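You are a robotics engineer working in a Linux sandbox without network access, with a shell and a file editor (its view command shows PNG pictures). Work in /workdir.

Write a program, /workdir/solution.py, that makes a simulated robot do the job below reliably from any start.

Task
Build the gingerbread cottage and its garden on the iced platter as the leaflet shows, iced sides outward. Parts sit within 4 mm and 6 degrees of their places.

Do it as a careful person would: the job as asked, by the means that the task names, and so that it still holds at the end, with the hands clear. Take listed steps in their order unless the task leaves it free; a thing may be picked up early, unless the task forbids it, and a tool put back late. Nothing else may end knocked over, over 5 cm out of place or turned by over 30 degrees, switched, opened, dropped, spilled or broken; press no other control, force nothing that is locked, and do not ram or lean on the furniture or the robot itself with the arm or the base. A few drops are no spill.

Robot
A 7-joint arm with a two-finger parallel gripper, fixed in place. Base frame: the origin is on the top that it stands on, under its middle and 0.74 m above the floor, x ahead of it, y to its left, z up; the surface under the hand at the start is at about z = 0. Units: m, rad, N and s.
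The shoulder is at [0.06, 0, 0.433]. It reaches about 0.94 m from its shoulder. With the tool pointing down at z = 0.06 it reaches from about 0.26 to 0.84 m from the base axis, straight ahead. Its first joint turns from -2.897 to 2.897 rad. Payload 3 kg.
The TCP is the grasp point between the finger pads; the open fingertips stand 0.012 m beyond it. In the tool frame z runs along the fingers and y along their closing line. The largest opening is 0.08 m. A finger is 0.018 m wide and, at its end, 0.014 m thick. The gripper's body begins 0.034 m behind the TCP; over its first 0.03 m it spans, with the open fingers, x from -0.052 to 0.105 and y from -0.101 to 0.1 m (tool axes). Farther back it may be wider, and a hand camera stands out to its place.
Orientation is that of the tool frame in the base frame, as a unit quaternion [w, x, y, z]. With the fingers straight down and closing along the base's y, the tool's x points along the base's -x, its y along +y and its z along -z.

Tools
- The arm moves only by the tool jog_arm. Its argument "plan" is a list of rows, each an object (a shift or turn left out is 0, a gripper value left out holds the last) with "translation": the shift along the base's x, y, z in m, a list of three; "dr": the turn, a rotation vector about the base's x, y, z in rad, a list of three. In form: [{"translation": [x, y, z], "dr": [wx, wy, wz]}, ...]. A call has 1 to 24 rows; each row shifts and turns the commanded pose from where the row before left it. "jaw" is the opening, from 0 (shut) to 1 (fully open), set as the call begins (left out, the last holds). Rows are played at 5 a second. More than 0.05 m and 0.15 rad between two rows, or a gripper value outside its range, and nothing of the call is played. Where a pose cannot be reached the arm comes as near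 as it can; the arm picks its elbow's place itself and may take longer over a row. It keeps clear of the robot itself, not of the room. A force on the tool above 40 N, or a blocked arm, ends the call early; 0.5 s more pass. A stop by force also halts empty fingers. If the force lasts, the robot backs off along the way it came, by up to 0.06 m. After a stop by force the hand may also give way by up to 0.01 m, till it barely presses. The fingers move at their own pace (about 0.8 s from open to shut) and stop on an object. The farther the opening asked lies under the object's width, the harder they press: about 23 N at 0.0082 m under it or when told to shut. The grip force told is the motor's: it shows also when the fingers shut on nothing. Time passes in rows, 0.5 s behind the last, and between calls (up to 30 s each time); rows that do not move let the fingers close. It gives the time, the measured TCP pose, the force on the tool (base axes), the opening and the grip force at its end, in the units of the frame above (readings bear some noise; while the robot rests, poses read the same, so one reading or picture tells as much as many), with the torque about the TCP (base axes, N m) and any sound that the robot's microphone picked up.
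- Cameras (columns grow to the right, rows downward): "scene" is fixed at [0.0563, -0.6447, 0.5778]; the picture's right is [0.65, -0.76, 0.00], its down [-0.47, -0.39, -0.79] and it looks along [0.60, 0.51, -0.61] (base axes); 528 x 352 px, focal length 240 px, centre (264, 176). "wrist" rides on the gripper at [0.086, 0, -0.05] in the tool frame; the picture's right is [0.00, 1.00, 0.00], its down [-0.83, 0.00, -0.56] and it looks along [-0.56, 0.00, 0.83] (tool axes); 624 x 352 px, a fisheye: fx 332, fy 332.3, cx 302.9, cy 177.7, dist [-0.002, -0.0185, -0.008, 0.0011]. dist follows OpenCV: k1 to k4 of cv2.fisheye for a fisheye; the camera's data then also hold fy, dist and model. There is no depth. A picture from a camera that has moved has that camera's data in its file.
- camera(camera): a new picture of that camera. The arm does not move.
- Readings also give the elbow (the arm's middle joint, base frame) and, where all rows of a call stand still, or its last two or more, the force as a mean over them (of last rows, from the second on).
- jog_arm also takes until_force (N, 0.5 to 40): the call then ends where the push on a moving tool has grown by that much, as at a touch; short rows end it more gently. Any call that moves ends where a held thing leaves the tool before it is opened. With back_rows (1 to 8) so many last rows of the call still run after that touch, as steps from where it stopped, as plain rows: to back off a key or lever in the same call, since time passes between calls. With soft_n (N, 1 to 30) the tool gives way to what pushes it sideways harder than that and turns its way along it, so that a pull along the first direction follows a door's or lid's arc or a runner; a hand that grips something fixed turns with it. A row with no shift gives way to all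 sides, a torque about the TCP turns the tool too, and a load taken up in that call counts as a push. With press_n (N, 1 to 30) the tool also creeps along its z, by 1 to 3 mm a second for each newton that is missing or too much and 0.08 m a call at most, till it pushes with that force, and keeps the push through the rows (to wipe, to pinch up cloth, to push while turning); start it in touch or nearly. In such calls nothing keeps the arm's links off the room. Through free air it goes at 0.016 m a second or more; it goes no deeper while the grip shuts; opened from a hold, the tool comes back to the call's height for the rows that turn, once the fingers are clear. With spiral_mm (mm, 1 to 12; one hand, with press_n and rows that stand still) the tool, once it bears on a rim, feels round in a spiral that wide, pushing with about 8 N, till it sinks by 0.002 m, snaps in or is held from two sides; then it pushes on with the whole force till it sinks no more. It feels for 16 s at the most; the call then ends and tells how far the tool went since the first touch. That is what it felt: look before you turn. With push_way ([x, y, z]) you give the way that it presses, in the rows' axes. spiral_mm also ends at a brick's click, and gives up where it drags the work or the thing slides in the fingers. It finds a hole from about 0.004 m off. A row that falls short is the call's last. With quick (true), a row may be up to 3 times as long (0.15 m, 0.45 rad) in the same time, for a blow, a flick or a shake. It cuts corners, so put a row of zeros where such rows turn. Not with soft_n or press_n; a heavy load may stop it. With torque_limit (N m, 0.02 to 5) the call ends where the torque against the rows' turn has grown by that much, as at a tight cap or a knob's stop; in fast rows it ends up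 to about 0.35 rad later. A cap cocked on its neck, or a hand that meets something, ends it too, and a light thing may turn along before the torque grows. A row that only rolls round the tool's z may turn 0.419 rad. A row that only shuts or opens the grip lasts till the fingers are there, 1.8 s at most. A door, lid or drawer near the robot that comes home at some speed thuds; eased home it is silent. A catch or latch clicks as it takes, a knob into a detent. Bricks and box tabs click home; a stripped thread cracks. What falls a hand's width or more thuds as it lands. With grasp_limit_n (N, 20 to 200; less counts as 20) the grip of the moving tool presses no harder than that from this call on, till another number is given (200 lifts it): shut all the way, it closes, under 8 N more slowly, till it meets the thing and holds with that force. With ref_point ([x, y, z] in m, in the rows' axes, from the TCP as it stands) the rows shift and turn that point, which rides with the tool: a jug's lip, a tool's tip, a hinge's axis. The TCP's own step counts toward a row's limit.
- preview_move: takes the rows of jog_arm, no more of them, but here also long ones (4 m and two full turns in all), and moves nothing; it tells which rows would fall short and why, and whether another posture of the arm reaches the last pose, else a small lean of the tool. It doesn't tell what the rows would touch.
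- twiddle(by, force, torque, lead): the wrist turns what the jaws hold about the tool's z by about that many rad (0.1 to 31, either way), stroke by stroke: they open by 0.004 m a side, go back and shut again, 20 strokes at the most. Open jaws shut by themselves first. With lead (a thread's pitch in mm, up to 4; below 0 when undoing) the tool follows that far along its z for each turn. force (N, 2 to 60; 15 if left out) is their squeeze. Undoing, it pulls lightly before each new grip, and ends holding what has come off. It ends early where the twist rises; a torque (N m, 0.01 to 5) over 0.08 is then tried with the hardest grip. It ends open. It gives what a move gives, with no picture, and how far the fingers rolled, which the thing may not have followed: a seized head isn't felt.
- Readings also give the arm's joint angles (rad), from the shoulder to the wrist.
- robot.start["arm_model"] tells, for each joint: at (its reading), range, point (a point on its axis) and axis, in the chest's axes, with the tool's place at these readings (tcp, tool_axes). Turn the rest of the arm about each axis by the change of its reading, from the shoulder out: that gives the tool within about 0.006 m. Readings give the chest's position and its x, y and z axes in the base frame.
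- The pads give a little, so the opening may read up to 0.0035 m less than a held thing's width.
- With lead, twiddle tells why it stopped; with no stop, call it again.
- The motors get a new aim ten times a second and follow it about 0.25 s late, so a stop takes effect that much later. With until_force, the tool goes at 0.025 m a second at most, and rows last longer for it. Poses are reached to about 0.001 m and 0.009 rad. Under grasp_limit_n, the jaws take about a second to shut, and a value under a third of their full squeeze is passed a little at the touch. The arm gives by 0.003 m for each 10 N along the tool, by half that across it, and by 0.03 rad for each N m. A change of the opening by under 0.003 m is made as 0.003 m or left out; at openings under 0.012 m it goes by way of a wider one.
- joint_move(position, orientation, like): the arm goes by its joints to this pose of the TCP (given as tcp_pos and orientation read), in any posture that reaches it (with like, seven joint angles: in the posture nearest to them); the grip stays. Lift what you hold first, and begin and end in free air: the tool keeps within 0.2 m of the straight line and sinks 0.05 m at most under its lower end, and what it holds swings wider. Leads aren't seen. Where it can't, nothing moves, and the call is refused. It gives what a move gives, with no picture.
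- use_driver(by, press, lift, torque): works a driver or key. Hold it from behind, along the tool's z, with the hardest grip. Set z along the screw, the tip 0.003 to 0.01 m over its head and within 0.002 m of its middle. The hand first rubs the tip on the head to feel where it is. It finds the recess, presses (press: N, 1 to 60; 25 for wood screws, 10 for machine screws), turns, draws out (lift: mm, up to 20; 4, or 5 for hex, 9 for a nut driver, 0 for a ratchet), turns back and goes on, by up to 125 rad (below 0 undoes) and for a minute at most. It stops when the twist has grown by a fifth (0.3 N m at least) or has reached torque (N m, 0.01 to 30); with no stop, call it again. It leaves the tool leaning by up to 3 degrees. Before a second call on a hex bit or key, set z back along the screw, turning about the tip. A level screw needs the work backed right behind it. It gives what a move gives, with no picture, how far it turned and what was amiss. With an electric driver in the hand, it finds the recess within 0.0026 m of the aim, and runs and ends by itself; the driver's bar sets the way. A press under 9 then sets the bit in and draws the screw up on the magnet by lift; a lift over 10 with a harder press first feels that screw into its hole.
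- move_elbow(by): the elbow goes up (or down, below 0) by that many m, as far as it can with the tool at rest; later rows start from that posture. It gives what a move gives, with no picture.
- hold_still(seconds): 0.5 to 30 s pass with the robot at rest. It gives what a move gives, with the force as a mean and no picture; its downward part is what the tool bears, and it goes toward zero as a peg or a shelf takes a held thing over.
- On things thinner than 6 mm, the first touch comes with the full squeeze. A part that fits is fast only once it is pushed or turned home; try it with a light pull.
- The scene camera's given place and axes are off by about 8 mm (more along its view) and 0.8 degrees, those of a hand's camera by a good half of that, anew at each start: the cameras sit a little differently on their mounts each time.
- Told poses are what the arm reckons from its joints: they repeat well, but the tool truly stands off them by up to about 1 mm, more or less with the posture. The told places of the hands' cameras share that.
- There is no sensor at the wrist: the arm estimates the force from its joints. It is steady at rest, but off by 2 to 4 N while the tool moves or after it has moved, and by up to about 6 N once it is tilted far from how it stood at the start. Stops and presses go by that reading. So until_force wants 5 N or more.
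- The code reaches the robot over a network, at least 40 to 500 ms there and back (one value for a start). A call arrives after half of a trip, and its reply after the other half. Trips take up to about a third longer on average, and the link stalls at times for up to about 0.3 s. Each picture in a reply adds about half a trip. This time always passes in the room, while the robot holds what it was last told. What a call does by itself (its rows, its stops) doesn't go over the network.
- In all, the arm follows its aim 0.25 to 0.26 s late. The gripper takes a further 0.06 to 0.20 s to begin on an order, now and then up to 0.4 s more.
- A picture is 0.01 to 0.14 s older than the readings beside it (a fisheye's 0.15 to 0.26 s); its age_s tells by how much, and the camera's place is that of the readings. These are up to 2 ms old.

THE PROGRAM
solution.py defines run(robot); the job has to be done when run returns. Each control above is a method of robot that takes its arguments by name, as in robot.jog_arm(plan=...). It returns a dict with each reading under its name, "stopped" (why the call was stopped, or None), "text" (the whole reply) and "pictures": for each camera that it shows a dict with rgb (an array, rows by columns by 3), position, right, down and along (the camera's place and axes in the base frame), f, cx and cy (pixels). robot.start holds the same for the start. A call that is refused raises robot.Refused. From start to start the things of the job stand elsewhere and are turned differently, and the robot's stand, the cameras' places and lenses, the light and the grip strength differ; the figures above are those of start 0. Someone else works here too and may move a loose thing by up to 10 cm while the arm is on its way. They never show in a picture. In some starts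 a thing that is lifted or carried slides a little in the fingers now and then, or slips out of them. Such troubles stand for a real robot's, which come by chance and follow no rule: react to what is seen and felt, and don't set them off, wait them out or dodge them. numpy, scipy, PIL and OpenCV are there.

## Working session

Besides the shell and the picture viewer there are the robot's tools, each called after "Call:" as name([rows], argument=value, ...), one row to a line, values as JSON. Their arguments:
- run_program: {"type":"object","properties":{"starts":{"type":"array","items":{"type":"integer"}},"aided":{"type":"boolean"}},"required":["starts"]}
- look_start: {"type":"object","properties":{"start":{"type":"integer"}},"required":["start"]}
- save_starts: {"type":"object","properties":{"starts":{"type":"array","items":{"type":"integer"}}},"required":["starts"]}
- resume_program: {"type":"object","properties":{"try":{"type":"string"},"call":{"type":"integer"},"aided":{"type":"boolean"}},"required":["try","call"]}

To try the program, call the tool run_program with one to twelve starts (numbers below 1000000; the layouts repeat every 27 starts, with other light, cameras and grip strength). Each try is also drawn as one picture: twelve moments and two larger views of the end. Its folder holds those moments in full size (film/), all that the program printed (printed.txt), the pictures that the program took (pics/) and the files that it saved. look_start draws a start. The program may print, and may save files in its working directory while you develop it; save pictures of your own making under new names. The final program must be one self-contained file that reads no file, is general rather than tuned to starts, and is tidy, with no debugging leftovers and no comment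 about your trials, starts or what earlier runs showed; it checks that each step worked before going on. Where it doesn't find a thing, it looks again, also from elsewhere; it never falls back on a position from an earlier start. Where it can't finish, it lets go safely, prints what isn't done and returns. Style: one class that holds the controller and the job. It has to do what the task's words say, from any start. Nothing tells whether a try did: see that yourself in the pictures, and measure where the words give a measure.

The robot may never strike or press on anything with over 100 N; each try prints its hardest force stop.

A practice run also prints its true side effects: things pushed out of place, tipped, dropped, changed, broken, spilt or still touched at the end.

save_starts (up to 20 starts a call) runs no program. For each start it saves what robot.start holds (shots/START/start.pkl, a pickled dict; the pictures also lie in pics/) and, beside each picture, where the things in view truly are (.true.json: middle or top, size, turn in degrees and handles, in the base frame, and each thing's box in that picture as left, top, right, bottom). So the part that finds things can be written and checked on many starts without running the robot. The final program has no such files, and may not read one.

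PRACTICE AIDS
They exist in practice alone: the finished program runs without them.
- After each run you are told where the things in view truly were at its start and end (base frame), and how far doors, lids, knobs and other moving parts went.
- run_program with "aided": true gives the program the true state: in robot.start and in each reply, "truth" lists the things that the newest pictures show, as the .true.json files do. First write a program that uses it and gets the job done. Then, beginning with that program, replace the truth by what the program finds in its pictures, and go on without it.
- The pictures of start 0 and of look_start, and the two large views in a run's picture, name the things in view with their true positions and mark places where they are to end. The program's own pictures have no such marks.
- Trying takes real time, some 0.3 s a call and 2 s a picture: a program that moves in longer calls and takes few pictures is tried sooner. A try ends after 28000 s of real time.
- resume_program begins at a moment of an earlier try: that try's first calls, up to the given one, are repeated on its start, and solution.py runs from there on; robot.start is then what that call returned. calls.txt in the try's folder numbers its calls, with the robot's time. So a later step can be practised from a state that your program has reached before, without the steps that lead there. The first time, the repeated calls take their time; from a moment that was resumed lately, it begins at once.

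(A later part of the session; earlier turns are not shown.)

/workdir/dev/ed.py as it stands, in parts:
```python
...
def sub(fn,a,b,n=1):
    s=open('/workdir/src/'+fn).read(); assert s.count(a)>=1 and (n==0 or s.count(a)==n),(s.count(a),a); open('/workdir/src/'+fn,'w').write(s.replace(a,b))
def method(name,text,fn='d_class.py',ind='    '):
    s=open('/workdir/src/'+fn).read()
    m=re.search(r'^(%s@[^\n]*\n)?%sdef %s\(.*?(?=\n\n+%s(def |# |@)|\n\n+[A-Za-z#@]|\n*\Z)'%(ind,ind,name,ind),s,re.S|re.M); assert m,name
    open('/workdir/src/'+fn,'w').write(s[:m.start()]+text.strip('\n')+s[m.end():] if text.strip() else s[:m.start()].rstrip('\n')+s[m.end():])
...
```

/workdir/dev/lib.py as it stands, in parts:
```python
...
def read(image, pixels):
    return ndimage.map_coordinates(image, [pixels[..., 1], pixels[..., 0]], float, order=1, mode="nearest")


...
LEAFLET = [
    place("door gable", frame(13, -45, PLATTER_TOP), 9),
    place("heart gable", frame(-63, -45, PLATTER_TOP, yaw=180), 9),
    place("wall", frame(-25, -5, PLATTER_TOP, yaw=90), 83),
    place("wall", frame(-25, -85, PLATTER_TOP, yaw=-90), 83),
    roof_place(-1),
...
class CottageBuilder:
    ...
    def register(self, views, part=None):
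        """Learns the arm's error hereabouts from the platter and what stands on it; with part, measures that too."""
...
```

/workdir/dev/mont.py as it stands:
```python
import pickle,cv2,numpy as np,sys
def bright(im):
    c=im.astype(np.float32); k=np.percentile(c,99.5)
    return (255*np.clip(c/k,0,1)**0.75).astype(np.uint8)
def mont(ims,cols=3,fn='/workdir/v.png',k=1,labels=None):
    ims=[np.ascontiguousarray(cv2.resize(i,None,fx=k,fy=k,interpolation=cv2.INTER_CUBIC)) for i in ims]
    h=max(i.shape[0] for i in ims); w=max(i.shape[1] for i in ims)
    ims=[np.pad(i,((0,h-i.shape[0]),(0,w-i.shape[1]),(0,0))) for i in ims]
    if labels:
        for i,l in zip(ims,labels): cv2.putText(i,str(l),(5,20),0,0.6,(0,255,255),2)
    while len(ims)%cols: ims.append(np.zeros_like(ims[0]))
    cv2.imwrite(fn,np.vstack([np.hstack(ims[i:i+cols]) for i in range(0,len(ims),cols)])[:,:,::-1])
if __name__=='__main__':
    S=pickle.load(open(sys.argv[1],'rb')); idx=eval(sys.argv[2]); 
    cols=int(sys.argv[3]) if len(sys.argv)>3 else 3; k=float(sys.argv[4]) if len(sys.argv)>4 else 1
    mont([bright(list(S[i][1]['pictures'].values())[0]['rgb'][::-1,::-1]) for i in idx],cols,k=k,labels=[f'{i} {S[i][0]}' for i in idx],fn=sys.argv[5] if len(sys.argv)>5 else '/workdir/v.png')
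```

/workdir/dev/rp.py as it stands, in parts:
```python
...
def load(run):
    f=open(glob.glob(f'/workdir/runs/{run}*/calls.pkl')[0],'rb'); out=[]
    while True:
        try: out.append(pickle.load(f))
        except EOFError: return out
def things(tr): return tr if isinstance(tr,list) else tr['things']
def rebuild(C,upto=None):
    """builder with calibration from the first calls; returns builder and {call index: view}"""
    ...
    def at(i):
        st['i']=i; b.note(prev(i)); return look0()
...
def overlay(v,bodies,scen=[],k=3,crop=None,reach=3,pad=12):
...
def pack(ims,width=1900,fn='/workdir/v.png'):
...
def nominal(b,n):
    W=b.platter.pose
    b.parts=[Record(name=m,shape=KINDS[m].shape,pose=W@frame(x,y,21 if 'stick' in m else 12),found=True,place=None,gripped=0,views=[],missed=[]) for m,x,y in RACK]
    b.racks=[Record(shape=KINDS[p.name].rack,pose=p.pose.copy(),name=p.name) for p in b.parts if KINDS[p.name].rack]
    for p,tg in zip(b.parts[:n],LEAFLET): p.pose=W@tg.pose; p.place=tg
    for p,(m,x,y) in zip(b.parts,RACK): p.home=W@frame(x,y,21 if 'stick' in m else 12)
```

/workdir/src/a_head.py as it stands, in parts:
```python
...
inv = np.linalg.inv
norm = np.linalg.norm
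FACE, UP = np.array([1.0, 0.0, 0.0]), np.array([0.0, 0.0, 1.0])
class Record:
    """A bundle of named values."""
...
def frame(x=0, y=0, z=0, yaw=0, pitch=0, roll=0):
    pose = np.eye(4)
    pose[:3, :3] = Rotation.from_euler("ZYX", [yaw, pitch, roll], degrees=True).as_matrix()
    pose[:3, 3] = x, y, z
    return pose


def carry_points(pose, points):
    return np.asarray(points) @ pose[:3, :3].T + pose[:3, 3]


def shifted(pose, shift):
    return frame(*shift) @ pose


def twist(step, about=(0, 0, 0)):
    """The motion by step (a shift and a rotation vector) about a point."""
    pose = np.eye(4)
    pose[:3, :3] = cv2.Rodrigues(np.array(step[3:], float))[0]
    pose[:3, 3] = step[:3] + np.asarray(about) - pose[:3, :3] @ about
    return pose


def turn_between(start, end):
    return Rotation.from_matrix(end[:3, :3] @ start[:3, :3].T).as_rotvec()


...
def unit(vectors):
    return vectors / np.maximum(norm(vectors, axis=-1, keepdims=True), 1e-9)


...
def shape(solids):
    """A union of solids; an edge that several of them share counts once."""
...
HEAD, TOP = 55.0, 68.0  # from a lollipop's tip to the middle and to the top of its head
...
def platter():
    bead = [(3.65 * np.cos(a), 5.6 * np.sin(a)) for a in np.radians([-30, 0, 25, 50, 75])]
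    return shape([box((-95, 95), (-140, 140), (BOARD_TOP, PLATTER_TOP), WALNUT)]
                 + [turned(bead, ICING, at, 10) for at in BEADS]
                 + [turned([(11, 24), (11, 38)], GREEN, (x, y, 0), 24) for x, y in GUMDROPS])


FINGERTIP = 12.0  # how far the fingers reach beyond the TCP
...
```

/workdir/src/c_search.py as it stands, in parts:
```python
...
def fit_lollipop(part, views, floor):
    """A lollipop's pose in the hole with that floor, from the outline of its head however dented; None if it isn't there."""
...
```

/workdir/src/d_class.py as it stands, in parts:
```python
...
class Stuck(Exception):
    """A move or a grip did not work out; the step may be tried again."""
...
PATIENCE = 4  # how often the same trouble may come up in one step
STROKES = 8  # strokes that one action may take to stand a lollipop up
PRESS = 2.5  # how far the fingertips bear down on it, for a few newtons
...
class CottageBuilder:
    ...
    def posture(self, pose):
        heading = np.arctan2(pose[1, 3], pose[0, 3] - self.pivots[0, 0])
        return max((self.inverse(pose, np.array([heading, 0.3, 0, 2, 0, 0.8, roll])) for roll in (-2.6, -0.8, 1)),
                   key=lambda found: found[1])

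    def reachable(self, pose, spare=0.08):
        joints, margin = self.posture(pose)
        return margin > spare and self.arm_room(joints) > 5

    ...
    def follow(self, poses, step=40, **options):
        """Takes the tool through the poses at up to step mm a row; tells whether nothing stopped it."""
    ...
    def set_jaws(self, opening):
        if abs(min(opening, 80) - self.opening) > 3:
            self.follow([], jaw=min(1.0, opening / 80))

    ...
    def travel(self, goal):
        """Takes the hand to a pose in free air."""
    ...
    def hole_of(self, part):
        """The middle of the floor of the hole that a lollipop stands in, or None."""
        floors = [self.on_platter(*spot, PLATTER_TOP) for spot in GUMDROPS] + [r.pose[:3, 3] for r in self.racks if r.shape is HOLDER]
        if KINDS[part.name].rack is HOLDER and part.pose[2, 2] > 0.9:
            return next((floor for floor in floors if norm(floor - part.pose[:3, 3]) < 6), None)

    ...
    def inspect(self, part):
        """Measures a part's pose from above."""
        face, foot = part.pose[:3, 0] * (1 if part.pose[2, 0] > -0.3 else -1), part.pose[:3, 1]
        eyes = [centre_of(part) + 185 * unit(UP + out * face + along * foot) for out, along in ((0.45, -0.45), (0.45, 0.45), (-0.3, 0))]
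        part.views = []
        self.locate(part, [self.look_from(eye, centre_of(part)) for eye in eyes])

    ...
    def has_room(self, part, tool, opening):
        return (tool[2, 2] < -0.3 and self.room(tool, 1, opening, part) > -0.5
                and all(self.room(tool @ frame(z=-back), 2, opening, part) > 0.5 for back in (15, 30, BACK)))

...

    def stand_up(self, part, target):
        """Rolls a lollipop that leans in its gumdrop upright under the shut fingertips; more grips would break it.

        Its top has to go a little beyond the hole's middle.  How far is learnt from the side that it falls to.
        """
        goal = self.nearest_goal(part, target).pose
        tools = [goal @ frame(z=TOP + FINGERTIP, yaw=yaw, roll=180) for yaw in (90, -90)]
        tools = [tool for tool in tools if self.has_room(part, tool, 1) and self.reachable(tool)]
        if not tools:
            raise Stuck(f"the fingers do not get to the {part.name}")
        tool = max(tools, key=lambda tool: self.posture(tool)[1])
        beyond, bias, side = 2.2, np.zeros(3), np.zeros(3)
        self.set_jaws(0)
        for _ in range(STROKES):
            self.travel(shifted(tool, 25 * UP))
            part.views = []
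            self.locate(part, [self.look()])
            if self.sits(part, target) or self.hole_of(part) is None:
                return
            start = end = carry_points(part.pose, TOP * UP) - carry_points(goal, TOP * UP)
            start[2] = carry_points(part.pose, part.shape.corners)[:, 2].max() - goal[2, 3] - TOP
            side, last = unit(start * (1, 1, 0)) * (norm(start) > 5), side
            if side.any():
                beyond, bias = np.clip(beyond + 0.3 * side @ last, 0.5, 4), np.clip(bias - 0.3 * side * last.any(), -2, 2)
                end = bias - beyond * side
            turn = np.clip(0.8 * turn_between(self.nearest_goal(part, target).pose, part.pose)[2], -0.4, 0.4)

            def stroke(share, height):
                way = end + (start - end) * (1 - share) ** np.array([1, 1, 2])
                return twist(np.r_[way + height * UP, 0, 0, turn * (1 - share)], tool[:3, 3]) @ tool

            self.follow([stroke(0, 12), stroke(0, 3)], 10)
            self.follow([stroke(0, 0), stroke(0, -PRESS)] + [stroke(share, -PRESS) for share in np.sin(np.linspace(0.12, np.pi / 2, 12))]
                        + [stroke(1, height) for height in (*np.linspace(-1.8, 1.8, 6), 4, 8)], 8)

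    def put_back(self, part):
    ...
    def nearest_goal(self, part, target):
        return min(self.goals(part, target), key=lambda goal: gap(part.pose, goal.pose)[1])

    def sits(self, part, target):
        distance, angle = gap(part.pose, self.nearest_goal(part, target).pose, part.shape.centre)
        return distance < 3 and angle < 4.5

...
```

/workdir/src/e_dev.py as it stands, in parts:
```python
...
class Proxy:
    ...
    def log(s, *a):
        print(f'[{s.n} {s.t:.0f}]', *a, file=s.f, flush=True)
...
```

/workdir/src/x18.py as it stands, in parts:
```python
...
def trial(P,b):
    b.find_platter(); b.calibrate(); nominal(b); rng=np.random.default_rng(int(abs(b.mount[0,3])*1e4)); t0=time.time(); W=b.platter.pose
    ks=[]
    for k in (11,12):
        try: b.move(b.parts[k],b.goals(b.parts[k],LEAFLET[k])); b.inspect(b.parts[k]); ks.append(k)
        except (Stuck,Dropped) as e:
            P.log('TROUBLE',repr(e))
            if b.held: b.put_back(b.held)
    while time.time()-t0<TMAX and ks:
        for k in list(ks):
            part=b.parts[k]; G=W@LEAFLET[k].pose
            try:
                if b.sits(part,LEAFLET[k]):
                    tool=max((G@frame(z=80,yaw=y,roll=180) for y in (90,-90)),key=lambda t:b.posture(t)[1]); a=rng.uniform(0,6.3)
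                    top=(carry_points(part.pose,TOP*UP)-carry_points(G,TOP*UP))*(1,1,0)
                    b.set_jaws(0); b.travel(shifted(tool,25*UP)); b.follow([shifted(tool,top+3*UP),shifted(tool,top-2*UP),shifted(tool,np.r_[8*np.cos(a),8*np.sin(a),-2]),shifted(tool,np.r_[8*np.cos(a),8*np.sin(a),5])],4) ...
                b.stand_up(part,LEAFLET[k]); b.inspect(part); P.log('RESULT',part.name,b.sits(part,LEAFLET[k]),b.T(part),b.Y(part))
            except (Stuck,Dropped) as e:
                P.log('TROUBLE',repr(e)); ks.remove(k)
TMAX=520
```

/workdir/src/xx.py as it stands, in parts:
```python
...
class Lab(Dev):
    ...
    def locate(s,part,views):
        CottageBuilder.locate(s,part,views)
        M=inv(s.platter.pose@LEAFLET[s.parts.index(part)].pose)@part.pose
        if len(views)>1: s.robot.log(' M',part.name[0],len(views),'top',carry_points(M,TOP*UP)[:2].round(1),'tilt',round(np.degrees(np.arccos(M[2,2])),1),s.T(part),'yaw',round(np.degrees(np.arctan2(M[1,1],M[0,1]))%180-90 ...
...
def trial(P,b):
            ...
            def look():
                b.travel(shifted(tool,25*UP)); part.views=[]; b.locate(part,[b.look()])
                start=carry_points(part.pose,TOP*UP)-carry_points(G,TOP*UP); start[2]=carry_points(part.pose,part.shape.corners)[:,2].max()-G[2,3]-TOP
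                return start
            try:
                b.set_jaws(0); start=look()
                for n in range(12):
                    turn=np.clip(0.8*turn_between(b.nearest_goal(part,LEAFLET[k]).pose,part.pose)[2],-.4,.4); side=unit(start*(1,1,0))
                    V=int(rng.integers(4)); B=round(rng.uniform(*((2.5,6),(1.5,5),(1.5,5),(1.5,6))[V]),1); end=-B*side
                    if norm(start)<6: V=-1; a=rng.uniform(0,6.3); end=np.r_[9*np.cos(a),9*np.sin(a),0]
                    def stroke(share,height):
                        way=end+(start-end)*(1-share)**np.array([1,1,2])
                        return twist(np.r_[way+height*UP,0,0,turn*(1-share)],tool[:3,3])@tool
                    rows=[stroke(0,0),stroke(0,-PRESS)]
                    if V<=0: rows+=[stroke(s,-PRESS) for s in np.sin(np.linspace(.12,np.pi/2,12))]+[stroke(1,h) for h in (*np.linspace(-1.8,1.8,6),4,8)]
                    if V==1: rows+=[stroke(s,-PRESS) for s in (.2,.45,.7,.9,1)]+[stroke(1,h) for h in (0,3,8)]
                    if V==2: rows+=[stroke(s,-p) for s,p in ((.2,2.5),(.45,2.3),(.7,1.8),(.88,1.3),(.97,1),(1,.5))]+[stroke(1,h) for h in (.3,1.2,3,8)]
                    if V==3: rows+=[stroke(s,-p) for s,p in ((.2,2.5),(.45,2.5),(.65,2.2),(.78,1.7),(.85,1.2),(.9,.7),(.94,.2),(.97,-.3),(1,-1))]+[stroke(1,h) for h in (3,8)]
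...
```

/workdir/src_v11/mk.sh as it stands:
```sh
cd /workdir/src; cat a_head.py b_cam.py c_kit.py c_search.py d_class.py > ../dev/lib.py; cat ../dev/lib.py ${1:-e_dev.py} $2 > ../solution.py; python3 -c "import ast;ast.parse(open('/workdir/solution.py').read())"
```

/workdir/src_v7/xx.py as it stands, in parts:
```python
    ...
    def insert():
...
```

```bash
cd /workdir; grep -h -v TRIAL runs/055_*/log.txt | cut -c1-140; cat > dev/t90.py <<'E'
import sys,re,glob,numpy as np
R=[]
for f in sum((glob.glob(f'/workdir/runs/{a}*/log.txt') for a in sys.argv[1:]),[]):
    for l in open(f):
        if 'TRIAL' not in l: continue
        w=l.split('TRIAL')[1].replace('[',' ').replace(']',' ').split()
        R.append((int(w[1]),float(w[2]),float(w[3]),float(w[4]),int(w[5]),float(w[7]),float(w[8]),int(w[9]),int(w[10]),f[-11:-8]))
for V in sorted({r[0] for r in R}):
    S=sorted([r for r in R if r[0]==V],key=lambda r:r[1])
    print('V',V,len(S),'ok',sum(r[4]<6 for r in S),'dyaw rms',np.sqrt(np.mean([r[8]**2 for r in S])).round(1))
    for st in sorted({r[9] for r in S}):
        print('  ',st,' '.join(f"{r[1]}{'OK' if r[4]<6 else 's' if r[2]>5 else 'o' if r[2]<-5 else 'l'}{'y' if abs(r[6])>abs(r[5]) else ''}" for r in S if r[9]==st))
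E
python3 dev/t90.py 055
```

```text
[21 40] cal 5 [-2.8 -0.5 -6.7  0.3 -0.1  0.1] [498.2 -95.2  -0.1  -0.   -0.  -45. ] [81. 84. 65.] [-0.6  0.3 -0.4]
[21 40] plan yellow lollipop grip [ 0.  0. 57.] [ 0.  0. -1.] [1. 0. 0.] goal [60. 75. 24. -0. -0. -0.] 0.3
[27 48]  M y 2 top [-60.6 285.8] tilt 0.0 0 yaw -0.2 0 arm [ 0.2  0.1 -0.2]
[34 65]  GRIPF 20.6 5.6 true [  1. 359.  68.] y45.0 t0
[41 85]  release [60.1 75.3 24.  -0.   0.1  0.1] arm [-0.1 -0.1  0.2] 420 0.92 true [61. 74. 58.] y45.0 t0
[46 92] plan pink lollipop grip [ 0.  0. 57.] [ 0.  0. -1.] [1. 0. 0.] goal [ 40. 118.  24.  -0.  -0.  -0.] 0.3
[54 114]  M p 2 top [ 40.3 242. ] tilt 0.0 0 yaw -0.2 0 arm [ 0.1  0.3 -0.4]
[64 132]  GRIPF 18.9 5.6 true [ 81. 360.  68.] y45.0 t1
[71 153]  release [ 40.3 117.6  23.8  -0.1  -0.3  -0. ] arm [ 0.  -0.1  0. ] 283 0.87 true [ 41. 118.  58.] y45.0 t0
[480 866] end
[21 40] cal 5 [-7.4  2.1  0.6 -0.1 -0.5 -0. ] [519.2 234.4  -0.1  -0.   -0.   -0. ] [81. 89. 74.] [ 0.1 -0.8  0.1]
[21 40] plan yellow lollipop grip [ 0.  0. 57.] [ 0.  0. -1.] [1. 0. 0.] goal [60. 75. 24. -0. -0. -0.] 0.2
[29 54]  M y 2 top [-60. 285.] tilt 0.0 0 yaw 0.0 0 arm [-0.2 -0.2  0.1]
[36 67]  GRIPF 19.9 5.6 true [  1. 362.  68.] y90.0 t0
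[43 90]  release [59.8 75.5 24.   0.2  0.1 -0.1] arm [-0.  -0.4 -0.1] 368 0.79 true [60. 77. 58.] y90.0 t0
[48 98] plan pink lollipop grip [ 0.  0. 57.] [ 0.    0.26 -0.97] [1. 0. 0.] goal [ 40. 118.  24.  -0.  -0.  -0.] 0.4
[52 107]  M p 2 top [ 40.1 241.9] tilt 0.0 0 yaw 1.0 0 arm [-0.  -0.3  0. ]
[60 125]  GRIPF 20.8 5.7 true [ 81. 361.  69.] y91.0 t0
[65 138]  release [ 39.5 119.1  24.4  -0.    0.    0. ] arm [-0.2 -0.  -0.3] 185 0.77 true [ 40. 120.  58.] y90.0 t0
[474 972] end
V 0 37 ok 3 dyaw rms 5.5
   302 2.5OK 2.9s 3.2oy 3.5ly 3.5OK 3.5o 3.7s 3.8o 4.1l 5.0o 5.1o 5.4oy 5.4o 5.6o 5.7o 5.9o
   311 2.5s 2.6s 2.6s 2.8o 2.8o 2.9s 2.9o 3.0s 3.3s 3.4s 3.8s 3.9o 4.0OK 4.1s 4.3o 4.6o 4.6o 5.3o 5.3o 5.4o 5.7o
V 1 34 ok 13 dyaw rms 4.4
   302 1.6OKy 1.6s 1.8s 1.9sy 2.1s 2.6o 2.7o 3.1s 3.3o 3.3OK 3.7OKy 4.1OK 4.3s 4.5OK 4.6o 4.6oy 4.8OK 4.8s
   311 1.6s 1.7OK 2.1s 2.1s 2.2s 2.2s 2.4s 2.5s 2.5OK 3.0s 3.9OK 4.2OK 4.4OK 4.8s 4.8OK 4.9OK
V 2 37 ok 11 dyaw rms 5.6
   302 1.7s 2.0s 2.1OK 2.1sy 2.2s 2.4s 2.5s 2.6oy 2.7OK 2.8l 2.9oy 3.2o 3.5s 3.6OK 3.6OK 3.7OK 3.8s 4.1OK 4.4o 4.8OKy 4.9o
   311 2.1ly 2.9s 3.0s 3.2s 3.2s 3.3s 3.4s 3.4s 3.5s 3.7s 3.7OK 4.2OK 4.2OK 4.6s 4.6s 4.7OK
V 3 41 ok 14 dyaw rms 6.9
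   302 1.5s 1.5s 2.3s 2.8sy 2.9s 3.0OK 3.7OK 4.3OK 4.3OK 4.4OK 4.7s 4.7o 5.5OK 5.7OK 6.0OK
   311 1.6OKy 1.7ly 1.8s 1.8s 1.9s 2.0sy 2.4s 2.5s 3.0OK 3.1s 3.4s 3.7s 4.1OK 4.3s 4.4s 4.5OK 4.5OK 4.7o 4.8OK 5.2s 5.3o 5.4s 5.5s 5.6s 5.8s 5.8s
```

```bash
cd /workdir; cat >> dev/t90.py <<'E'
for V in sorted({r[0] for r in R}):
    S=np.array([r[:9] for r in R if r[0]==V]); a=np.polyfit(S[:,7],S[:,8],1)
    print(V,'slope',a.round(2),'res',np.std(S[:,8]-np.polyval(a,S[:,7])).round(1),'rms0',np.sqrt((S[:,7]**2).mean()).round(1),'OK:',[(int(r[7]),int(r[8]),int(r[4])) for r in S if r[4]<6])
E
python3 dev/t90.py 055 | tail -4; grep -h TRIAL runs/055_start311/log.txt | cut -c1-90 | head -60
```

```text
0 slope [1. 0.] res 0.0 rms0 5.5 OK: [(-4, -4, 2), (-3, -3, 0), (-2, -2, 0)]
1 slope [1. 0.] res 0.0 rms0 4.4 OK: [(1, 1, 1), (1, 1, 2), (-4, -4, 3), (-2, -2, 1), (2, 2, 4), (-1, -1, 1), (3, 3, 2), (2, 2, 3), (-1, -1, 2), (-1, -1, 4), (0, 0, 1), (1, 1, 3), (-5, -5, 2)]
2 slope [1.03 0.24] res 1.1 rms0 5.4 OK: [(2, 2, 3), (1, 1, 1), (3, 3, 3), (5, 5, 2), (-4, -4, 1), (-1, -1, 0), (-2, -2, 3), (2, 2, 2), (0, 0, 0), (-2, -2, 0), (-1, -1, 2)]
3 slope [ 1. -0.] res 0.0 rms0 6.9 OK: [(-1, -1, 1), (3, 3, 2), (1, 1, 0), (0, 0, 0), (2, 2, 2), (-12, -12, 2), (0, 0, 0), (2, 2, 0), (0, 0, 1), (-2, -2, 2), (-2, -2, 2), (-1, -1, 1), (-3, -3, 3), (-3, -3, 0)]
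[83 174] TRIAL y 3 5.2 17.1 0.4 16 from [17.2 -0.3] 3 3 
[87 181] TRIAL y 1 2.4 16.8 0.8 16 from [17.1  0.1] 9 9 
[91 189] TRIAL y 3 5.6 15.8 -3.9 15 from [16.8  0.9] 3 3 
[95 196] TRIAL y 2 3.5 7.2 9.0 11 from [16. -3.] 3 3 
[99 206] TRIAL y 0 5.7 -12.3 10.6 15 from [8.7 7.5] 1 1 
[103 215] TRIAL y 0 2.5 16.4 0.6 16 from [-16.2   0. ] 1 1 
[107 223] TRIAL y 1 2.1 16.3 -0.1 16 from [-16.4  -0.5] 0 0 
[111 230] TRIAL y 3 3.7 16.4 0.1 16 from [-16.3  -0.4] -1 -1 
[115 238] TRIAL y 2 4.6 16.0 -1.0 15 from [-16.4  -0.6] -2 -2 
[119 245] TRIAL y 1 2.2 16.4 1.1 16 from [-16.    0.5] -4 -4 
[123 252] TRIAL y 2 3.7 16.3 -0.6 16 from [-16.4  -0.5] -4 -4 
[129 263] TRIAL p 3 2.0 11.7 -0.0 11 from [ 0.3 11.6] 1 1 
[133 271] TRIAL p 3 1.7 4.7 -15.2 15 from [ 0.3 11.7] 2 2 
[137 280] TRIAL p 0 5.3 -15.5 3.7 16 from [15.4  4.3] 2 2 
[141 287] TRIAL p 1 4.2 -2.5 -0.8 1 from [-16.   -0.6] 1 1 OK
[149 304] TRIAL p 1 2.1 15.8 -4.2 15 from [15.9  3.1] 1 1 
[153 311] TRIAL p 3 3.0 -2.4 0.3 1 from [16.3 -1.2] -1 -1 OK
[161 328] TRIAL p 3 4.7 -15.4 6.2 15 from [-14.2  -5.4] 2 2 
[165 336] TRIAL p 1 4.9 -3.4 0.6 2 from [16.6 -0.4] 1 1 OK
[173 353] TRIAL p 3 4.5 -3.5 0.3 2 from [16.3  2.3] 3 3 OK
[179 363] TRIAL y 1 3.9 -4.4 -0.5 3 from [-16.5  -0.1] -4 -4 OK
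[187 379] TRIAL y 1 4.8 16.2 2.3 16 from [-15.5   2. ] -6 -6 
[191 386] TRIAL y 2 3.2 15.7 -2.0 15 from [-16.3  -0.2] -6 -6 
[195 396] TRIAL y 0 3.8 16.1 2.4 16 from [-15.7   1.8] -5 -5 
[199 404] TRIAL y 3 4.3 15.7 -2.1 15 from [-16.2  -0.6] -5 -5 
[203 411] TRIAL y 3 5.4 16.5 1.7 16 from [-15.8   1.6] -4 -4 
[207 419] TRIAL y 3 3.4 16.1 -1.0 16 from [-16.6  -0. ] -5 -5 
[211 428] TRIAL y 0 4.0 -3.2 0.9 2 from [-16.1   1. ] -4 -4 OK
[219 445] TRIAL y 1 1.7 -2.0 -0.4 1 from [16.4  1.3] -2 -2 OK
[229 465] TRIAL p 3 1.9 13.0 -7.3 14 from [-15.9  -3.7] 4 4 
[233 474] TRIAL p 0 2.8 -12.9 -10.0 15 from [-14.3   4.2] 8 8 
[237 482] TRIAL p 3 2.5 15.1 -6.4 15 from [15.2  6. ] 5 5 
[241 491] TRIAL p 0 4.6 -16.0 -1.1 16 from [16.4 -0.4] 3 3 
[245 498] TRIAL p 1 4.8 -5.7 -1.0 4 from [-16.   -0.7] 2 2 OK
[253 515] TRIAL p 3 1.6 -0.5 -0.4 0 from [ 4.9 10.2] 1 1 OK
[261 532] TRIAL p 2 4.7 -3.6 1.0 3 from [11.  8.] 2 2 OK
[269 549] TRIAL p 3 5.3 -13.7 8.2 15 from [-14.3  -5.5] 2 2 
[273 558] TRIAL p 0 3.4 16.6 2.4 15 from [15.7 -2.7] -1 -1 
[279 571] TRIAL y 0 3.3 15.8 -2.0 15 from [-15.1  -4.2] 1 1 
[283 579] TRIAL y 3 5.8 16.4 -1.7 16 from [-15.7  -2.3] 2 2 
[287 587] TRIAL y 3 1.8 16.0 1.5 15 from [-16.4  -0.7] 2 2 
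[291 594] TRIAL y 2 3.0 16.4 -1.6 16 from [-15.9  -2.3] 3 3 
[295 602] TRIAL y 2 4.2 -2.7 0.1 1 from [-16.4  -0.7] 1 1 OK
[303 618] TRIAL y 3 4.1 -1.5 0.1 0 from [-16.5  -0.5] 0 0 OK
[311 637] TRIAL y 0 4.6 -16.4 1.3 16 from [16.6 -1.9] -13 -13 
[315 647] TRIAL y 0 2.6 16.1 -0.6 16 from [-16.2   3.1] -13 -13 
[319 654] TRIAL y 3 4.4 15.8 -1.8 16 from [-15.7   3.6] -13 -13 
[323 662] TRIAL y 2 2.9 16.2 1.7 16 from [-15.    5.4] -14 -14 
[329 672] TRIAL p 1 2.2 16.9 -0.1 15 from [16.9 -0.1] -2 -2 
[333 679] TRIAL p 1 4.4 0.1 0.5 1 from [16.9 -0.2] -1 -1 OK
[341 695] TRIAL p 1 2.5 15.2 -4.9 16 from [-14.3  -5.5] 3 3 
[345 703] TRIAL p 3 4.8 -2.8 1.7 2 from [-15.9  -0.8] 2 2 OK
[353 722] TRIAL p 0 2.6 16.1 2.5 15 from [16.8  1. ] 3 3 
[357 732] TRIAL p 0 2.8 -15.9 2.0 16 from [15.9  3.4] 5 5 
[361 741] TRIAL p 0 4.3 -16.9 -1.1 16 from [-16.   -1.3] 8 8 
[365 749] TRIAL p 3 2.4 16.8 -1.8 16 from [16.8  2.6] 5 5 
[369 756] TRIAL p 1 1.6 17.0 0.3 16 from [16.9  0.8] 5 5 
[373 764] TRIAL p 2 3.2 16.9 -0.2 16 from [17.   1.1] 4 4 
[379 774] TRIAL y 3 1.8 15.7 -2.5 16 from [-16.   4.] -17 -17 
[383 784] TRIAL y 0 3.0 16.0 3.5 16 from [-14.7   6.2] -13 -13 
```

```bash
cd /workdir/dev; cat > t91.py <<'E'
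from rp import *
import sys
run=sys.argv[1]; C=load(run); b=rebuild(C); nominal(b,0); W=b.platter.pose; W0=np.degrees(np.arctan2(W[1,0],W[0,0])); ims=[]; E=[]
for i in [i for i in b.cams if i>int(sys.argv[2])]:
    v=b.at(i); k=min((11,12),key=lambda k:norm((W@LEAFLET[k].pose-b.told)[:2,3])); part=b.parts[k]; G=W@LEAFLET[k].pose
    r=next(C[j][2] for j in range(i,0,-1) if not isinstance(C[j][2],str) and 'truth' in C[j][2]); t=[t for t in things(r['truth']) if part.name[:4] in t['name']]
    if not t: continue
    t=t[0]; b.register([v]); P=fit_lollipop(part,[v],G[:3,3])
    if P is None: print(i,'None'); continue
    M=inv(G)@P; my=np.degrees(np.arctan2(M[1,1],M[0,1]))%180-90; ty=round((t['yaw']-W0)%180-90); tl=np.degrees(np.arccos(M[2,2]))
    E.append((k,ty,my,t['tilt'],tl,M[0,2],M[1,2]))
    if abs(my-ty)>2.5 or abs(ty)>9:
        print(i,part.name[0],'yaw',round(my,1),ty,'tilt',round(tl,1),t['tilt'],M[:2,2].round(2))
        ims.append(overlay(v,[Record(shape=part.shape,pose=P)],k=3))
E=np.array(E)
for k in (11,12):
  for up in (0,1):
    S=E[(E[:,0]==k)&((E[:,3]<6)==up)]; print(k,up,len(S),'yaw err',(S[:,2]-S[:,1]).mean().round(1),(S[:,2]-S[:,1]).std().round(1),'tilt err',(S[:,4]-S[:,3]).mean().round(1),(S[:,4]-S[:,3]).std().round(1))
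  S=E[E[:,0]==k]; ok=S[:-1,3]>6; a=np.polyfit(S[:-1,1][ok],S[1:,1][ok],1); print('  dyn',a.round(2),np.std(S[1:,1][ok]-np.polyval(a,S[:-1,1][ok])).round(1), S[:,1].astype(int))
if ims: pack(ims[:24])
E
OMP_NUM_THREADS=1 python3 t91.py 055_start302 78 & OMP_NUM_THREADS=1 python3 t91.py 055_start311 74 > /tmp/o2; wait; cat /tmp/o2
```

```text
189 y yaw -3.2 0 tilt 10.1 10 [-0.07 -0.16]
293 y yaw -5.1 -2 tilt 2.6 2 [-0.04 -0.  ]
375 p yaw -12.4 -14 tilt 15.9 16 [-0.27  0.05]
379 p yaw -11.9 -13 tilt 16.3 16 [-0.27  0.06]
409 y yaw -11.5 -13 tilt 15.1 16 [-0.25  0.09]
417 y yaw -7.6 -5 tilt 2.3 2 [-0.04 -0.  ]
431 p yaw -12.3 -13 tilt 16.4 16 [-0.28  0.06]
435 p yaw -12.2 -14 tilt 16.5 16 [-0.28  0.06]
439 p yaw -9.3 -10 tilt 16.7 16 [ 0.28 -0.04]
451 p yaw -11.8 -13 tilt 15.8 16 [-0.27  0.04]
11 0 38 yaw err 0.2 1.2 tilt err -0.1 0.6
11 1 14 yaw err -0.8 1.8 tilt err 0.2 0.5
  dyn [ 0.59 -1.01] 2.1 [  0   3   4   2  -4  -4  -1  -2  -3  -1   0  -2  -1  -1  -1   0  -1  -2  -2  -2  -2   3   2   2   1  -4  -4  -4  -3  -2  -4  -2  -3  -3  -1  -1   0  -4  -3  -3  -3  -2  -1   2  -1  -2 -13  -8  -5
  -3  -2  -3]
12 0 40 yaw err 0.3 0.7 tilt err 0.3 0.4
12 1 12 yaw err 0.3 0.7 tilt err 0.1 0.6
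  dyn [ 0.72 -0.5 ] 3.6 [  0  -1  -1  -1  -1  -1  -1   0   0   1   3   9   4   4   2   1   0   0   0   1   2   1   0   2   0   1   1   1   0  -2  -2   0  -1  -1  -1  -7  -4 -14 -13 -13 -14 -10   0   1 -13  -4  -3  -3  -3
  -3  -1  -3]
225 p yaw 11.3 12 tilt 15.9 16 [-0.27 -0.06]
311 y yaw -11.9 -13 tilt 16.0 16 [-0.27  0.05]
315 y yaw -11.0 -13 tilt 15.7 16 [-0.26  0.06]
319 y yaw -12.6 -13 tilt 15.4 16 [-0.25  0.09]
323 y yaw -12.2 -14 tilt 15.9 16 [-0.27  0.07]
375 y yaw -12.8 -14 tilt 16.0 16 [-0.27  0.07]
379 y yaw -15.4 -17 tilt 15.5 16 [-0.25  0.1 ]
383 y yaw -11.3 -13 tilt 16.0 16 [-0.27  0.05]
387 y yaw -11.8 -12 tilt 16.1 16 [-0.27  0.05]
391 y yaw -10.4 -12 tilt 15.4 16 [-0.26  0.07]
395 y yaw -12.9 -14 tilt 15.7 16 [-0.26  0.09]
399 y yaw -12.2 -14 tilt 15.7 16 [-0.26  0.07]
403 y yaw -11.1 -13 tilt 16.1 16 [-0.27  0.05]
407 y yaw -7.9 -10 tilt 16.0 16 [-0.27  0.03]
411 y yaw -11.1 -13 tilt 15.9 16 [-0.27  0.06]
415 y yaw -13.5 -14 tilt 15.7 16 [-0.26  0.09]
419 y yaw -14.3 -12 tilt 2.7 2 [ 0.04 -0.02]
423 y yaw -10.7 -12 tilt 10.1 11 [-0.09  0.15]
11 0 45 yaw err 1.1 0.8 tilt err 0.1 0.4
11 1 7 yaw err -1.0 1.4 tilt err 0.4 0.3
  dyn [ 0.92 -0.72] 2.5 [  0   0   3   9   3   3   1   1   0  -1  -2  -4  -4  -4  -4  -6  -6  -6  -5  -5  -4  -5  -4  -1  -2   3   3   1   2   2   3   1   0   0  -2 -13 -13 -13 -14 -14 -17 -13 -12 -12 -14 -14 -13 -10 -13
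 -14 -12 -12]
12 0 40 yaw err -0.2 0.6 tilt err 0.5 0.6
12 1 12 yaw err -0.1 0.9 tilt err 0.3 0.5
  dyn [0.6  0.73] 1.7 [ 0  1  2  2  1  2  1 -1  3  2  1  4  3 12  4  8  5  3  2  2  1  2  2  4  2 -1 -1 -2 -1  3  3  2  3  3  5  8  5  5  4  4  3  2  2  0  1  2  2  3  3  3  6  5]
```

```bash
cd /workdir; cat > /tmp/e3.py <<'E'
import sys; sys.path.insert(0,'/workdir/dev')
from ed import *
method('stand_up','''
    def stand_up(self, part, target):
        """Rolls a lollipop that leans in its gumdrop upright under the shut fingertips, as more grips might break it.

        The stroke is brisk, or its tip creeps.  It ends beyond the hole's middle, by as much as the falls so far call for.
        """
        goal = self.nearest_goal(part, target).pose
        tools = [goal @ frame(z=TOP + FINGERTIP, yaw=yaw, roll=180) for yaw in (90, -90)]
        tools = [tool for tool in tools if self.has_room(part, tool, 1) and self.reachable(tool)]
        if not tools:
            raise Stuck(f"the fingers do not get to the {part.name}")
        tool = max(tools, key=lambda tool: self.posture(tool)[1])
        beyond, bias, side = 0.25, np.zeros(3), np.zeros(3)
        self.set_jaws(0)
        for _ in range(STROKES):
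            self.travel(shifted(tool, 25 * UP))
            part.views = []
            self.locate(part, [self.look()])
            if self.sits(part, target) or self.hole_of(part) is None:
                return
            lean = (carry_points(part.pose, TOP * UP) - goal[:3, 3]) * (1, 1, 0)
            drop = carry_points(goal, TOP * UP)[2] - carry_points(part.pose, part.shape.corners)[:, 2].max()
            side, last = unit(lean) * (norm(lean) > 7), side
            beyond, bias = beyond + 0.02 * side @ last, bias - 0.3 * side * last.any()
            end = bias - beyond * lean if side.any() else lean * min(1, 2.5 / norm(lean))
            turn = np.clip(GAIN * turn_between(self.nearest_goal(part, target).pose, part.pose)[2], -0.45, 0.45)

            def stroke(left, height):
                way = end + (lean - end) * left + (height - drop * left ** 2) * UP
                return twist(np.r_[way, 0, 0, turn * left], tool[:3, 3]) @ tool

            self.follow([stroke(1, 12), stroke(1, 3)], 10)
            self.follow([stroke(1, 0)] + [stroke(left, -PRESS) for left in (1, 0.8, 0.55, 0.3, 0.1, 0)]
                        + [stroke(0, height) for height in (0, 3, 8)], 14)
''')
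sub('d_class.py','STROKES = 8  #','GAIN = 2\nSTROKES = 10  #')
s=open('/workdir/src/x18.py').read()
s=s.replace("shifted(tool,np.r_[8*np.cos(a),8*np.sin(a),-2]),shifted(tool,np.r_[8*np.cos(a),8*np.sin(a),5])],4)","shifted(tool,np.r_[8*np.cos(a),8*np.sin(a),-2])@tw,shifted(tool,np.r_[8*np.cos(a),8*np.sin(a),5])@tw],6)")
s=s.replace("a=rng.uniform(0,6.3)","a=rng.uniform(0,6.3); tw=frame(yaw=rng.choice([-35,35]))")
s=s.replace("b.stand_up(part,LEAFLET[k]); b.inspect(part);","globals()['GAIN']=rng.choice([1.3,2.5]); P.log('GAIN',GAIN); b.stand_up(part,LEAFLET[k]);").replace("TMAX=520","TMAX=650").replace("b.inspect(b.parts[k]); ","")
open('/workdir/src/x20.py','w').write(s)
E
python3 /tmp/e3.py; cat src/x0.py src/x20.py > src/xx.py; sh src/mk.sh e_dev.py xx.py
```

```text
(no output)
```

Call:
run_program(starts=[311,304], aided=true)

```text
start 311: the simulator could not run this start; take another

start 304: the simulator could not run this start; take another
```

```bash
cd /workdir; cat > dev/t92.py <<'E'
import sys,re,glob,numpy as np
D={}
for f in sum((sorted(glob.glob(f'/workdir/runs/{a}*/log.txt')) for a in sys.argv[1:]),[]):
    print(f); line=''; g=None; seq=[]
    for l in open(f):
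        w=l.split('] ',1)[-1].replace('[',' ').replace(']',' ').split()
        if not w: continue
        if w[0]=='GAIN': g=float(w[1]); line=f'g{g}:'; seq=[]
        elif w[0]=='M' and w[2]=='1' and g: 
            line+=f" ({float(w[4]):.0f},{float(w[5]):.0f})y{w[11]}"+('*' if int(w[8])<6 else ''); seq.append((int(w[8]),int(w[11])))
        elif w[0]=='RESULT':
            print(' ',w[1][0],line,*w[3:]); D.setdefault(g,[]).extend((a[1],b[1],a[0],b[0]) for a,b in zip(seq,seq[1:]))
        elif w[0] in('TROUBLE','STOP','GRIPF','Traceback'): print(l.strip()[:150])
for g,d in D.items():
    d=np.array(d); big=abs(d[:,0])>=4
    print(g,len(d),'upright',(d[:,3]<6).mean().round(2),'slope',(d[big,0]@d[big,1]/(d[big,0]@d[big,0])).round(2),big.sum(),'upright|big',(d[big,3]<6).mean().round(2),'rms after',np.sqrt((d[big,1]**2).mean()).round(1),np.sqrt((d[~big,1]**2).mean()).round(1))
E
python3 dev/t92.py 056
```

```text
/workdir/runs/056_start304/log.txt
[37 76]  GRIPF 20.8 7.0 true [  0. 361.  69.] y90.0 t0
[59 127] TROUBLE Stuck('it found no way there; nothing moved')
  y g2.5: (-1,11)y-13 (10,6)y-3 (-3,-2)y-2* True 3 -2
  y g1.3: (11,-2)y10 (-2,1)y6* (-1,-1)y1* True 1 1
  y g2.5: (10,5)y-10 (0,-0)y-3* (11,-4)y-6 (-4,0)y-3* (-9,-7)y1 (1,-1)y3* (7,-8)y2 (1,-10)y-1 (0,0)y0* True 0 0
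/workdir/runs/056_start311/log.txt
[36 68]  GRIPF 20.6 5.6 true [  1. 361.  67.] y90.0 t0
[60 126]  GRIPF 20.1 5.7 true [ 80. 360.  68.] y90.0 t1
  y g2.5: (1,-12)y-8 (17,0)y-3 (-2,1)y-1* True 2 -1
  p g1.3: (16,-6)y-14 (17,-3)y-13 (16,-5)y-11 (-16,-0)y-4 (-14,-4)y-1 (-15,-3)y-1 (-16,-0)y-2 (5,1)y0* (15,-4)y-1 (-8,8)y-2 False 16 -1
2.5 12 upright 0.5 slope 0.3 4 upright|big 0.5 rms after 3.0 2.6
1.3 11 upright 0.27 slope 0.69 6 upright|big 0.33 rms after 7.6 1.4
```

```bash
cd /workdir; ls runs/056_start304; head -30 runs/056_start304/log.txt | cut -c1-220; tail -4 runs/056_start304/log.txt | cut -c1-200; tail -4 runs/056_start311/log.txt | cut -c1-200; free -m; df -h /workdir /tmp | tail -2; du -sh runs; uptime
```

```text
calls.pkl
log.txt
pics
printed.txt
solution.py
[22 45] cal 5 [ 0.7 -6.  -0.2  0.1  0.3  0.2] [420.5 334.2  -0.   -0.   -0.    0.1] [77. 81. 61.] [ 0.5 -0.7 -0.4]
[22 45] plan yellow lollipop grip [ 0.  0. 57.] [ 0.  0. -1.] [1. 0. 0.] goal [60. 75. 24.  0. -0. -0.] 0.2
[30 61]  M y 2 top [-59.8 285.7] tilt 0.0 0 yaw 0.0 0 arm [-0.2 -0.4  0. ]
[37 76]  GRIPF 20.8 7.0 true [  0. 361.  69.] y90.0 t0
[43 91]  release [59.6 75.4 23.8  0.2  0.3  0.1] arm [-0.  -0.2 -0. ] 441 0.91 true [60. 75. 58.] y90.0 t0
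[48 101] plan pink lollipop grip [ 0.  0. 57.] [ 0.    0.42 -0.91] [1. 0. 0.] goal [ 40. 118.  24.   0.  -0.  -0.] 0.4
[53 115] REFUSED joint_move it found no way there; nothing moved
[55 121] REFUSED joint_move it found no way there; nothing moved
[57 125] REFUSED joint_move it found no way there; nothing moved
[59 127] REFUSED joint_move it found no way there; nothing moved
[59 127] TROUBLE Stuck('it found no way there; nothing moved')
[63 140] TOPPLE yellow lollipop
[63 140] GAIN 2.5
[65 143]  M y 1 top [-1.1 10.7] tilt 10.0 11 yaw -14.9 -13 arm [ 0.2  0.1 -0. ]
[69 151]  M y 1 top [9.9 5.8] tilt 10.8 11 yaw -1.4 -3 arm [0.1 0.1 0.3]
[73 159]  M y 1 top [-2.8 -2.2] tilt 2.6 3 yaw -3.5 -2 arm [0.2 0.2 0.3]
[73 159] RESULT yellow lollipop True 3 -2
[75 166] TOPPLE yellow lollipop
[75 166] GAIN 1.3
[77 169]  M y 1 top [11.4 -2.4] tilt 11.0 11 yaw 12.2 10 arm [0.3 0.  0. ]
[81 176]  M y 1 top [-2.2  1.1] tilt 1.4 2 yaw 8.3 6 arm [ 0. -0.  0.]
[85 184]  M y 1 top [-1.  -0.8] tilt 0.3 1 yaw 2.2 1 arm [-0.   0.3 -0. ]
[85 184] RESULT yellow lollipop True 1 1
[87 191] TOPPLE yellow lollipop
[87 191] GAIN 2.5
[89 194]  M y 1 top [9.9 5.4] tilt 10.6 11 yaw -8.8 -10 arm [0.3 0.  0.2]
[93 202]  M y 1 top [ 0.1 -0.2] tilt 0.0 1 yaw -5.0 -3 arm [ 0.2  0.1 -0.1]
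[97 210]  M y 1 top [11.  -3.6] tilt 10.9 11 yaw -5.3 -6 arm [ 0.   0.1 -0. ]
[101 218]  M y 1 top [-4.1  0.1] tilt 3.2 3 yaw -4.9 -3 arm [0.  0.1 0. ]
[105 225]  M y 1 top [-8.9 -7.3] tilt 10.9 11 yaw -5.2 1 arm [0.  0.3 0.3]
[125 266]  M y 1 top [-1.3 10.5] tilt 9.8 11 yaw -16.0 -14 arm [ 0.1 -0.1 -0. ]
[129 274]  M y 1 top [-5.4  8.2] tilt 9.0 10 yaw -7.1 -5 arm [-0.1  0.3  0.2]
[133 282]  M y 1 top [11.4  1.6] tilt 10.8 11 yaw 2.1 0 arm [0.2 0.2 0. ]
[137 289]  M y 1 top [11.   2.7] tilt 10.6 10 yaw -1.0 -3 arm [0.  0.  0.1]
[127 258] RESULT pink lollipop False 16 -1
[129 265] TOPPLE yellow lollipop
[129 265] GAIN 1.3
[131 268]  M y 1 top [-16.4  -0.4] tilt 16.0 16 yaw 0.9 -1 arm [ 1.  -0.3  0.5]
               total        used        free      shared  buff/cache   available
Mem:            3984         382        3345          13         505        3602
Swap:              0           0           0
/dev/vda        252G   17G   65G  21% /
/dev/vda        252G   17G   65G  21% /
14G	runs
 00:44:20 up 1 day,  4:34,  0 users,  load average: 0.08, 0.16, 0.08
```

```bash
cd /workdir/dev; cat > t93.py <<'E'
from rp import *
C=load('056_start304')
for i in range(46,62):
    n,k,r=C[i]
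    print(i,n,np.round(k.get('like',[]),2),np.round(np.array(k.get('position',[]))*1000),r if isinstance(r,str) else (np.round(r.get('joint angles',[]),2),np.round(np.array(r.get('tcp_pos',[]))*1000)))
print(C[0][2]['arm_model']['range'])
E
python3 t93.py; grep -c REFUSED ../runs/04[0-2]*/log.txt | tr '\n' ' '
```

```text
46 jog_arm [] [] (array([ 0.18,  0.88,  0.56,  1.94, -0.84,  0.57, -3.4 ]), array([480., 410.,  80.]))
47 jog_arm [] [] (array([ 0.18,  0.88,  0.56,  1.94, -0.84,  0.57, -3.4 ]), array([480., 410.,  80.]))
48 jog_arm [] [] (array([ 0.12,  0.79,  0.63,  2.  , -0.79,  0.62, -3.43]), array([480., 409., 124.]))
49 jog_arm [] [] (array([ 0.48,  1.22,  0.69,  1.39, -0.79,  0.44, -3.36]), array([445., 672., 120.]))
50 camera [] [] (array([], dtype=float64), array([], dtype=float64))
51 jog_arm [] [] (array([-0.78,  0.56,  1.76,  2.46, -0.65,  0.51, -3.26]), array([322., 455., 379.]))
52 jog_arm [] [] (array([-0.9 ,  0.65,  1.98,  2.39, -0.61,  0.71, -3.26]), array([320., 452., 450.]))
53 joint_move [-0.42 -0.65  1.14  2.32  1.09  1.09  1.74] [369. 418. 450.] it found no way there; nothing moved
54 joint_move [-0.66  0.    1.56  2.36  0.24  0.9  -0.76] [341. 389. 323.] (array([-0.63,  0.03,  1.52,  2.35,  0.2 ,  0.9 , -0.73]), array([341., 389., 323.]))
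55 joint_move [-0.42 -0.65  1.14  2.32  1.09  1.09  1.74] [369. 418. 450.] it found no way there; nothing moved
56 joint_move [-0.53 -0.31  1.33  2.34  0.64  0.99  0.51] [363. 385. 358.] (array([-0.49, -0.28,  1.3 ,  2.34,  0.61,  0.97,  0.53]), array([363., 385., 358.]))
57 joint_move [-0.42 -0.65  1.14  2.32  1.09  1.09  1.74] [369. 418. 450.] it found no way there; nothing moved
58 joint_move [-0.46 -0.46  1.22  2.33  0.85  1.03  1.14] [370. 397. 398.] (array([-0.45, -0.46,  1.21,  2.33,  0.84,  1.03,  1.14]), array([370., 397., 398.]))
59 joint_move [-0.42 -0.65  1.14  2.32  1.09  1.09  1.74] [369. 418. 450.] it found no way there; nothing moved
60 jog_arm [] [] (array([-0.45, -0.46,  1.21,  2.33,  0.84,  1.03,  1.14]), array([370., 397., 398.]))
61 joint_move [ 0.73  0.4   0.04  2.09 -0.03  0.65 -0.78] [480. 409. 230.] (array([ 0.73,  0.4 ,  0.04,  2.09, -0.02,  0.65, -0.79]), array([480., 410., 230.]))
[[-2.86234, 2.86234], [-1.72788, 1.72788], [-2.86234, 2.86234], [0.10472, 3.03687], [-2.86234, 2.86234], [-0.57596, 3.12414], [-3.64774, 2.07694]]
../runs/040_start22/log.txt:0 ../runs/040_start9/log.txt:0 ../runs/041_start216/log.txt:0 ../runs/041_start218/log.txt:0 ../runs/041_start220/log.txt:0 ../runs/041_start223/log.txt:2 ../runs/041_start225/log.txt:0 ../runs/041_start238/log.txt:0 ../runs/042_start300/log.txt:0 ../runs/042_start302/log.txt:0 ../runs/042_start304/log.txt:0 ../runs/042_start306/log.txt:0 ../runs/042_start307/log.txt:0 ../runs/042_start308/log.txt:0 ../runs/042_start310/log.txt:0 ../runs/042_start311/log.txt:0 ../runs/042_start312/log.txt:0 ../runs/042_start319/log.txt:4 ../runs/042_start321/log.txt:0 
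```

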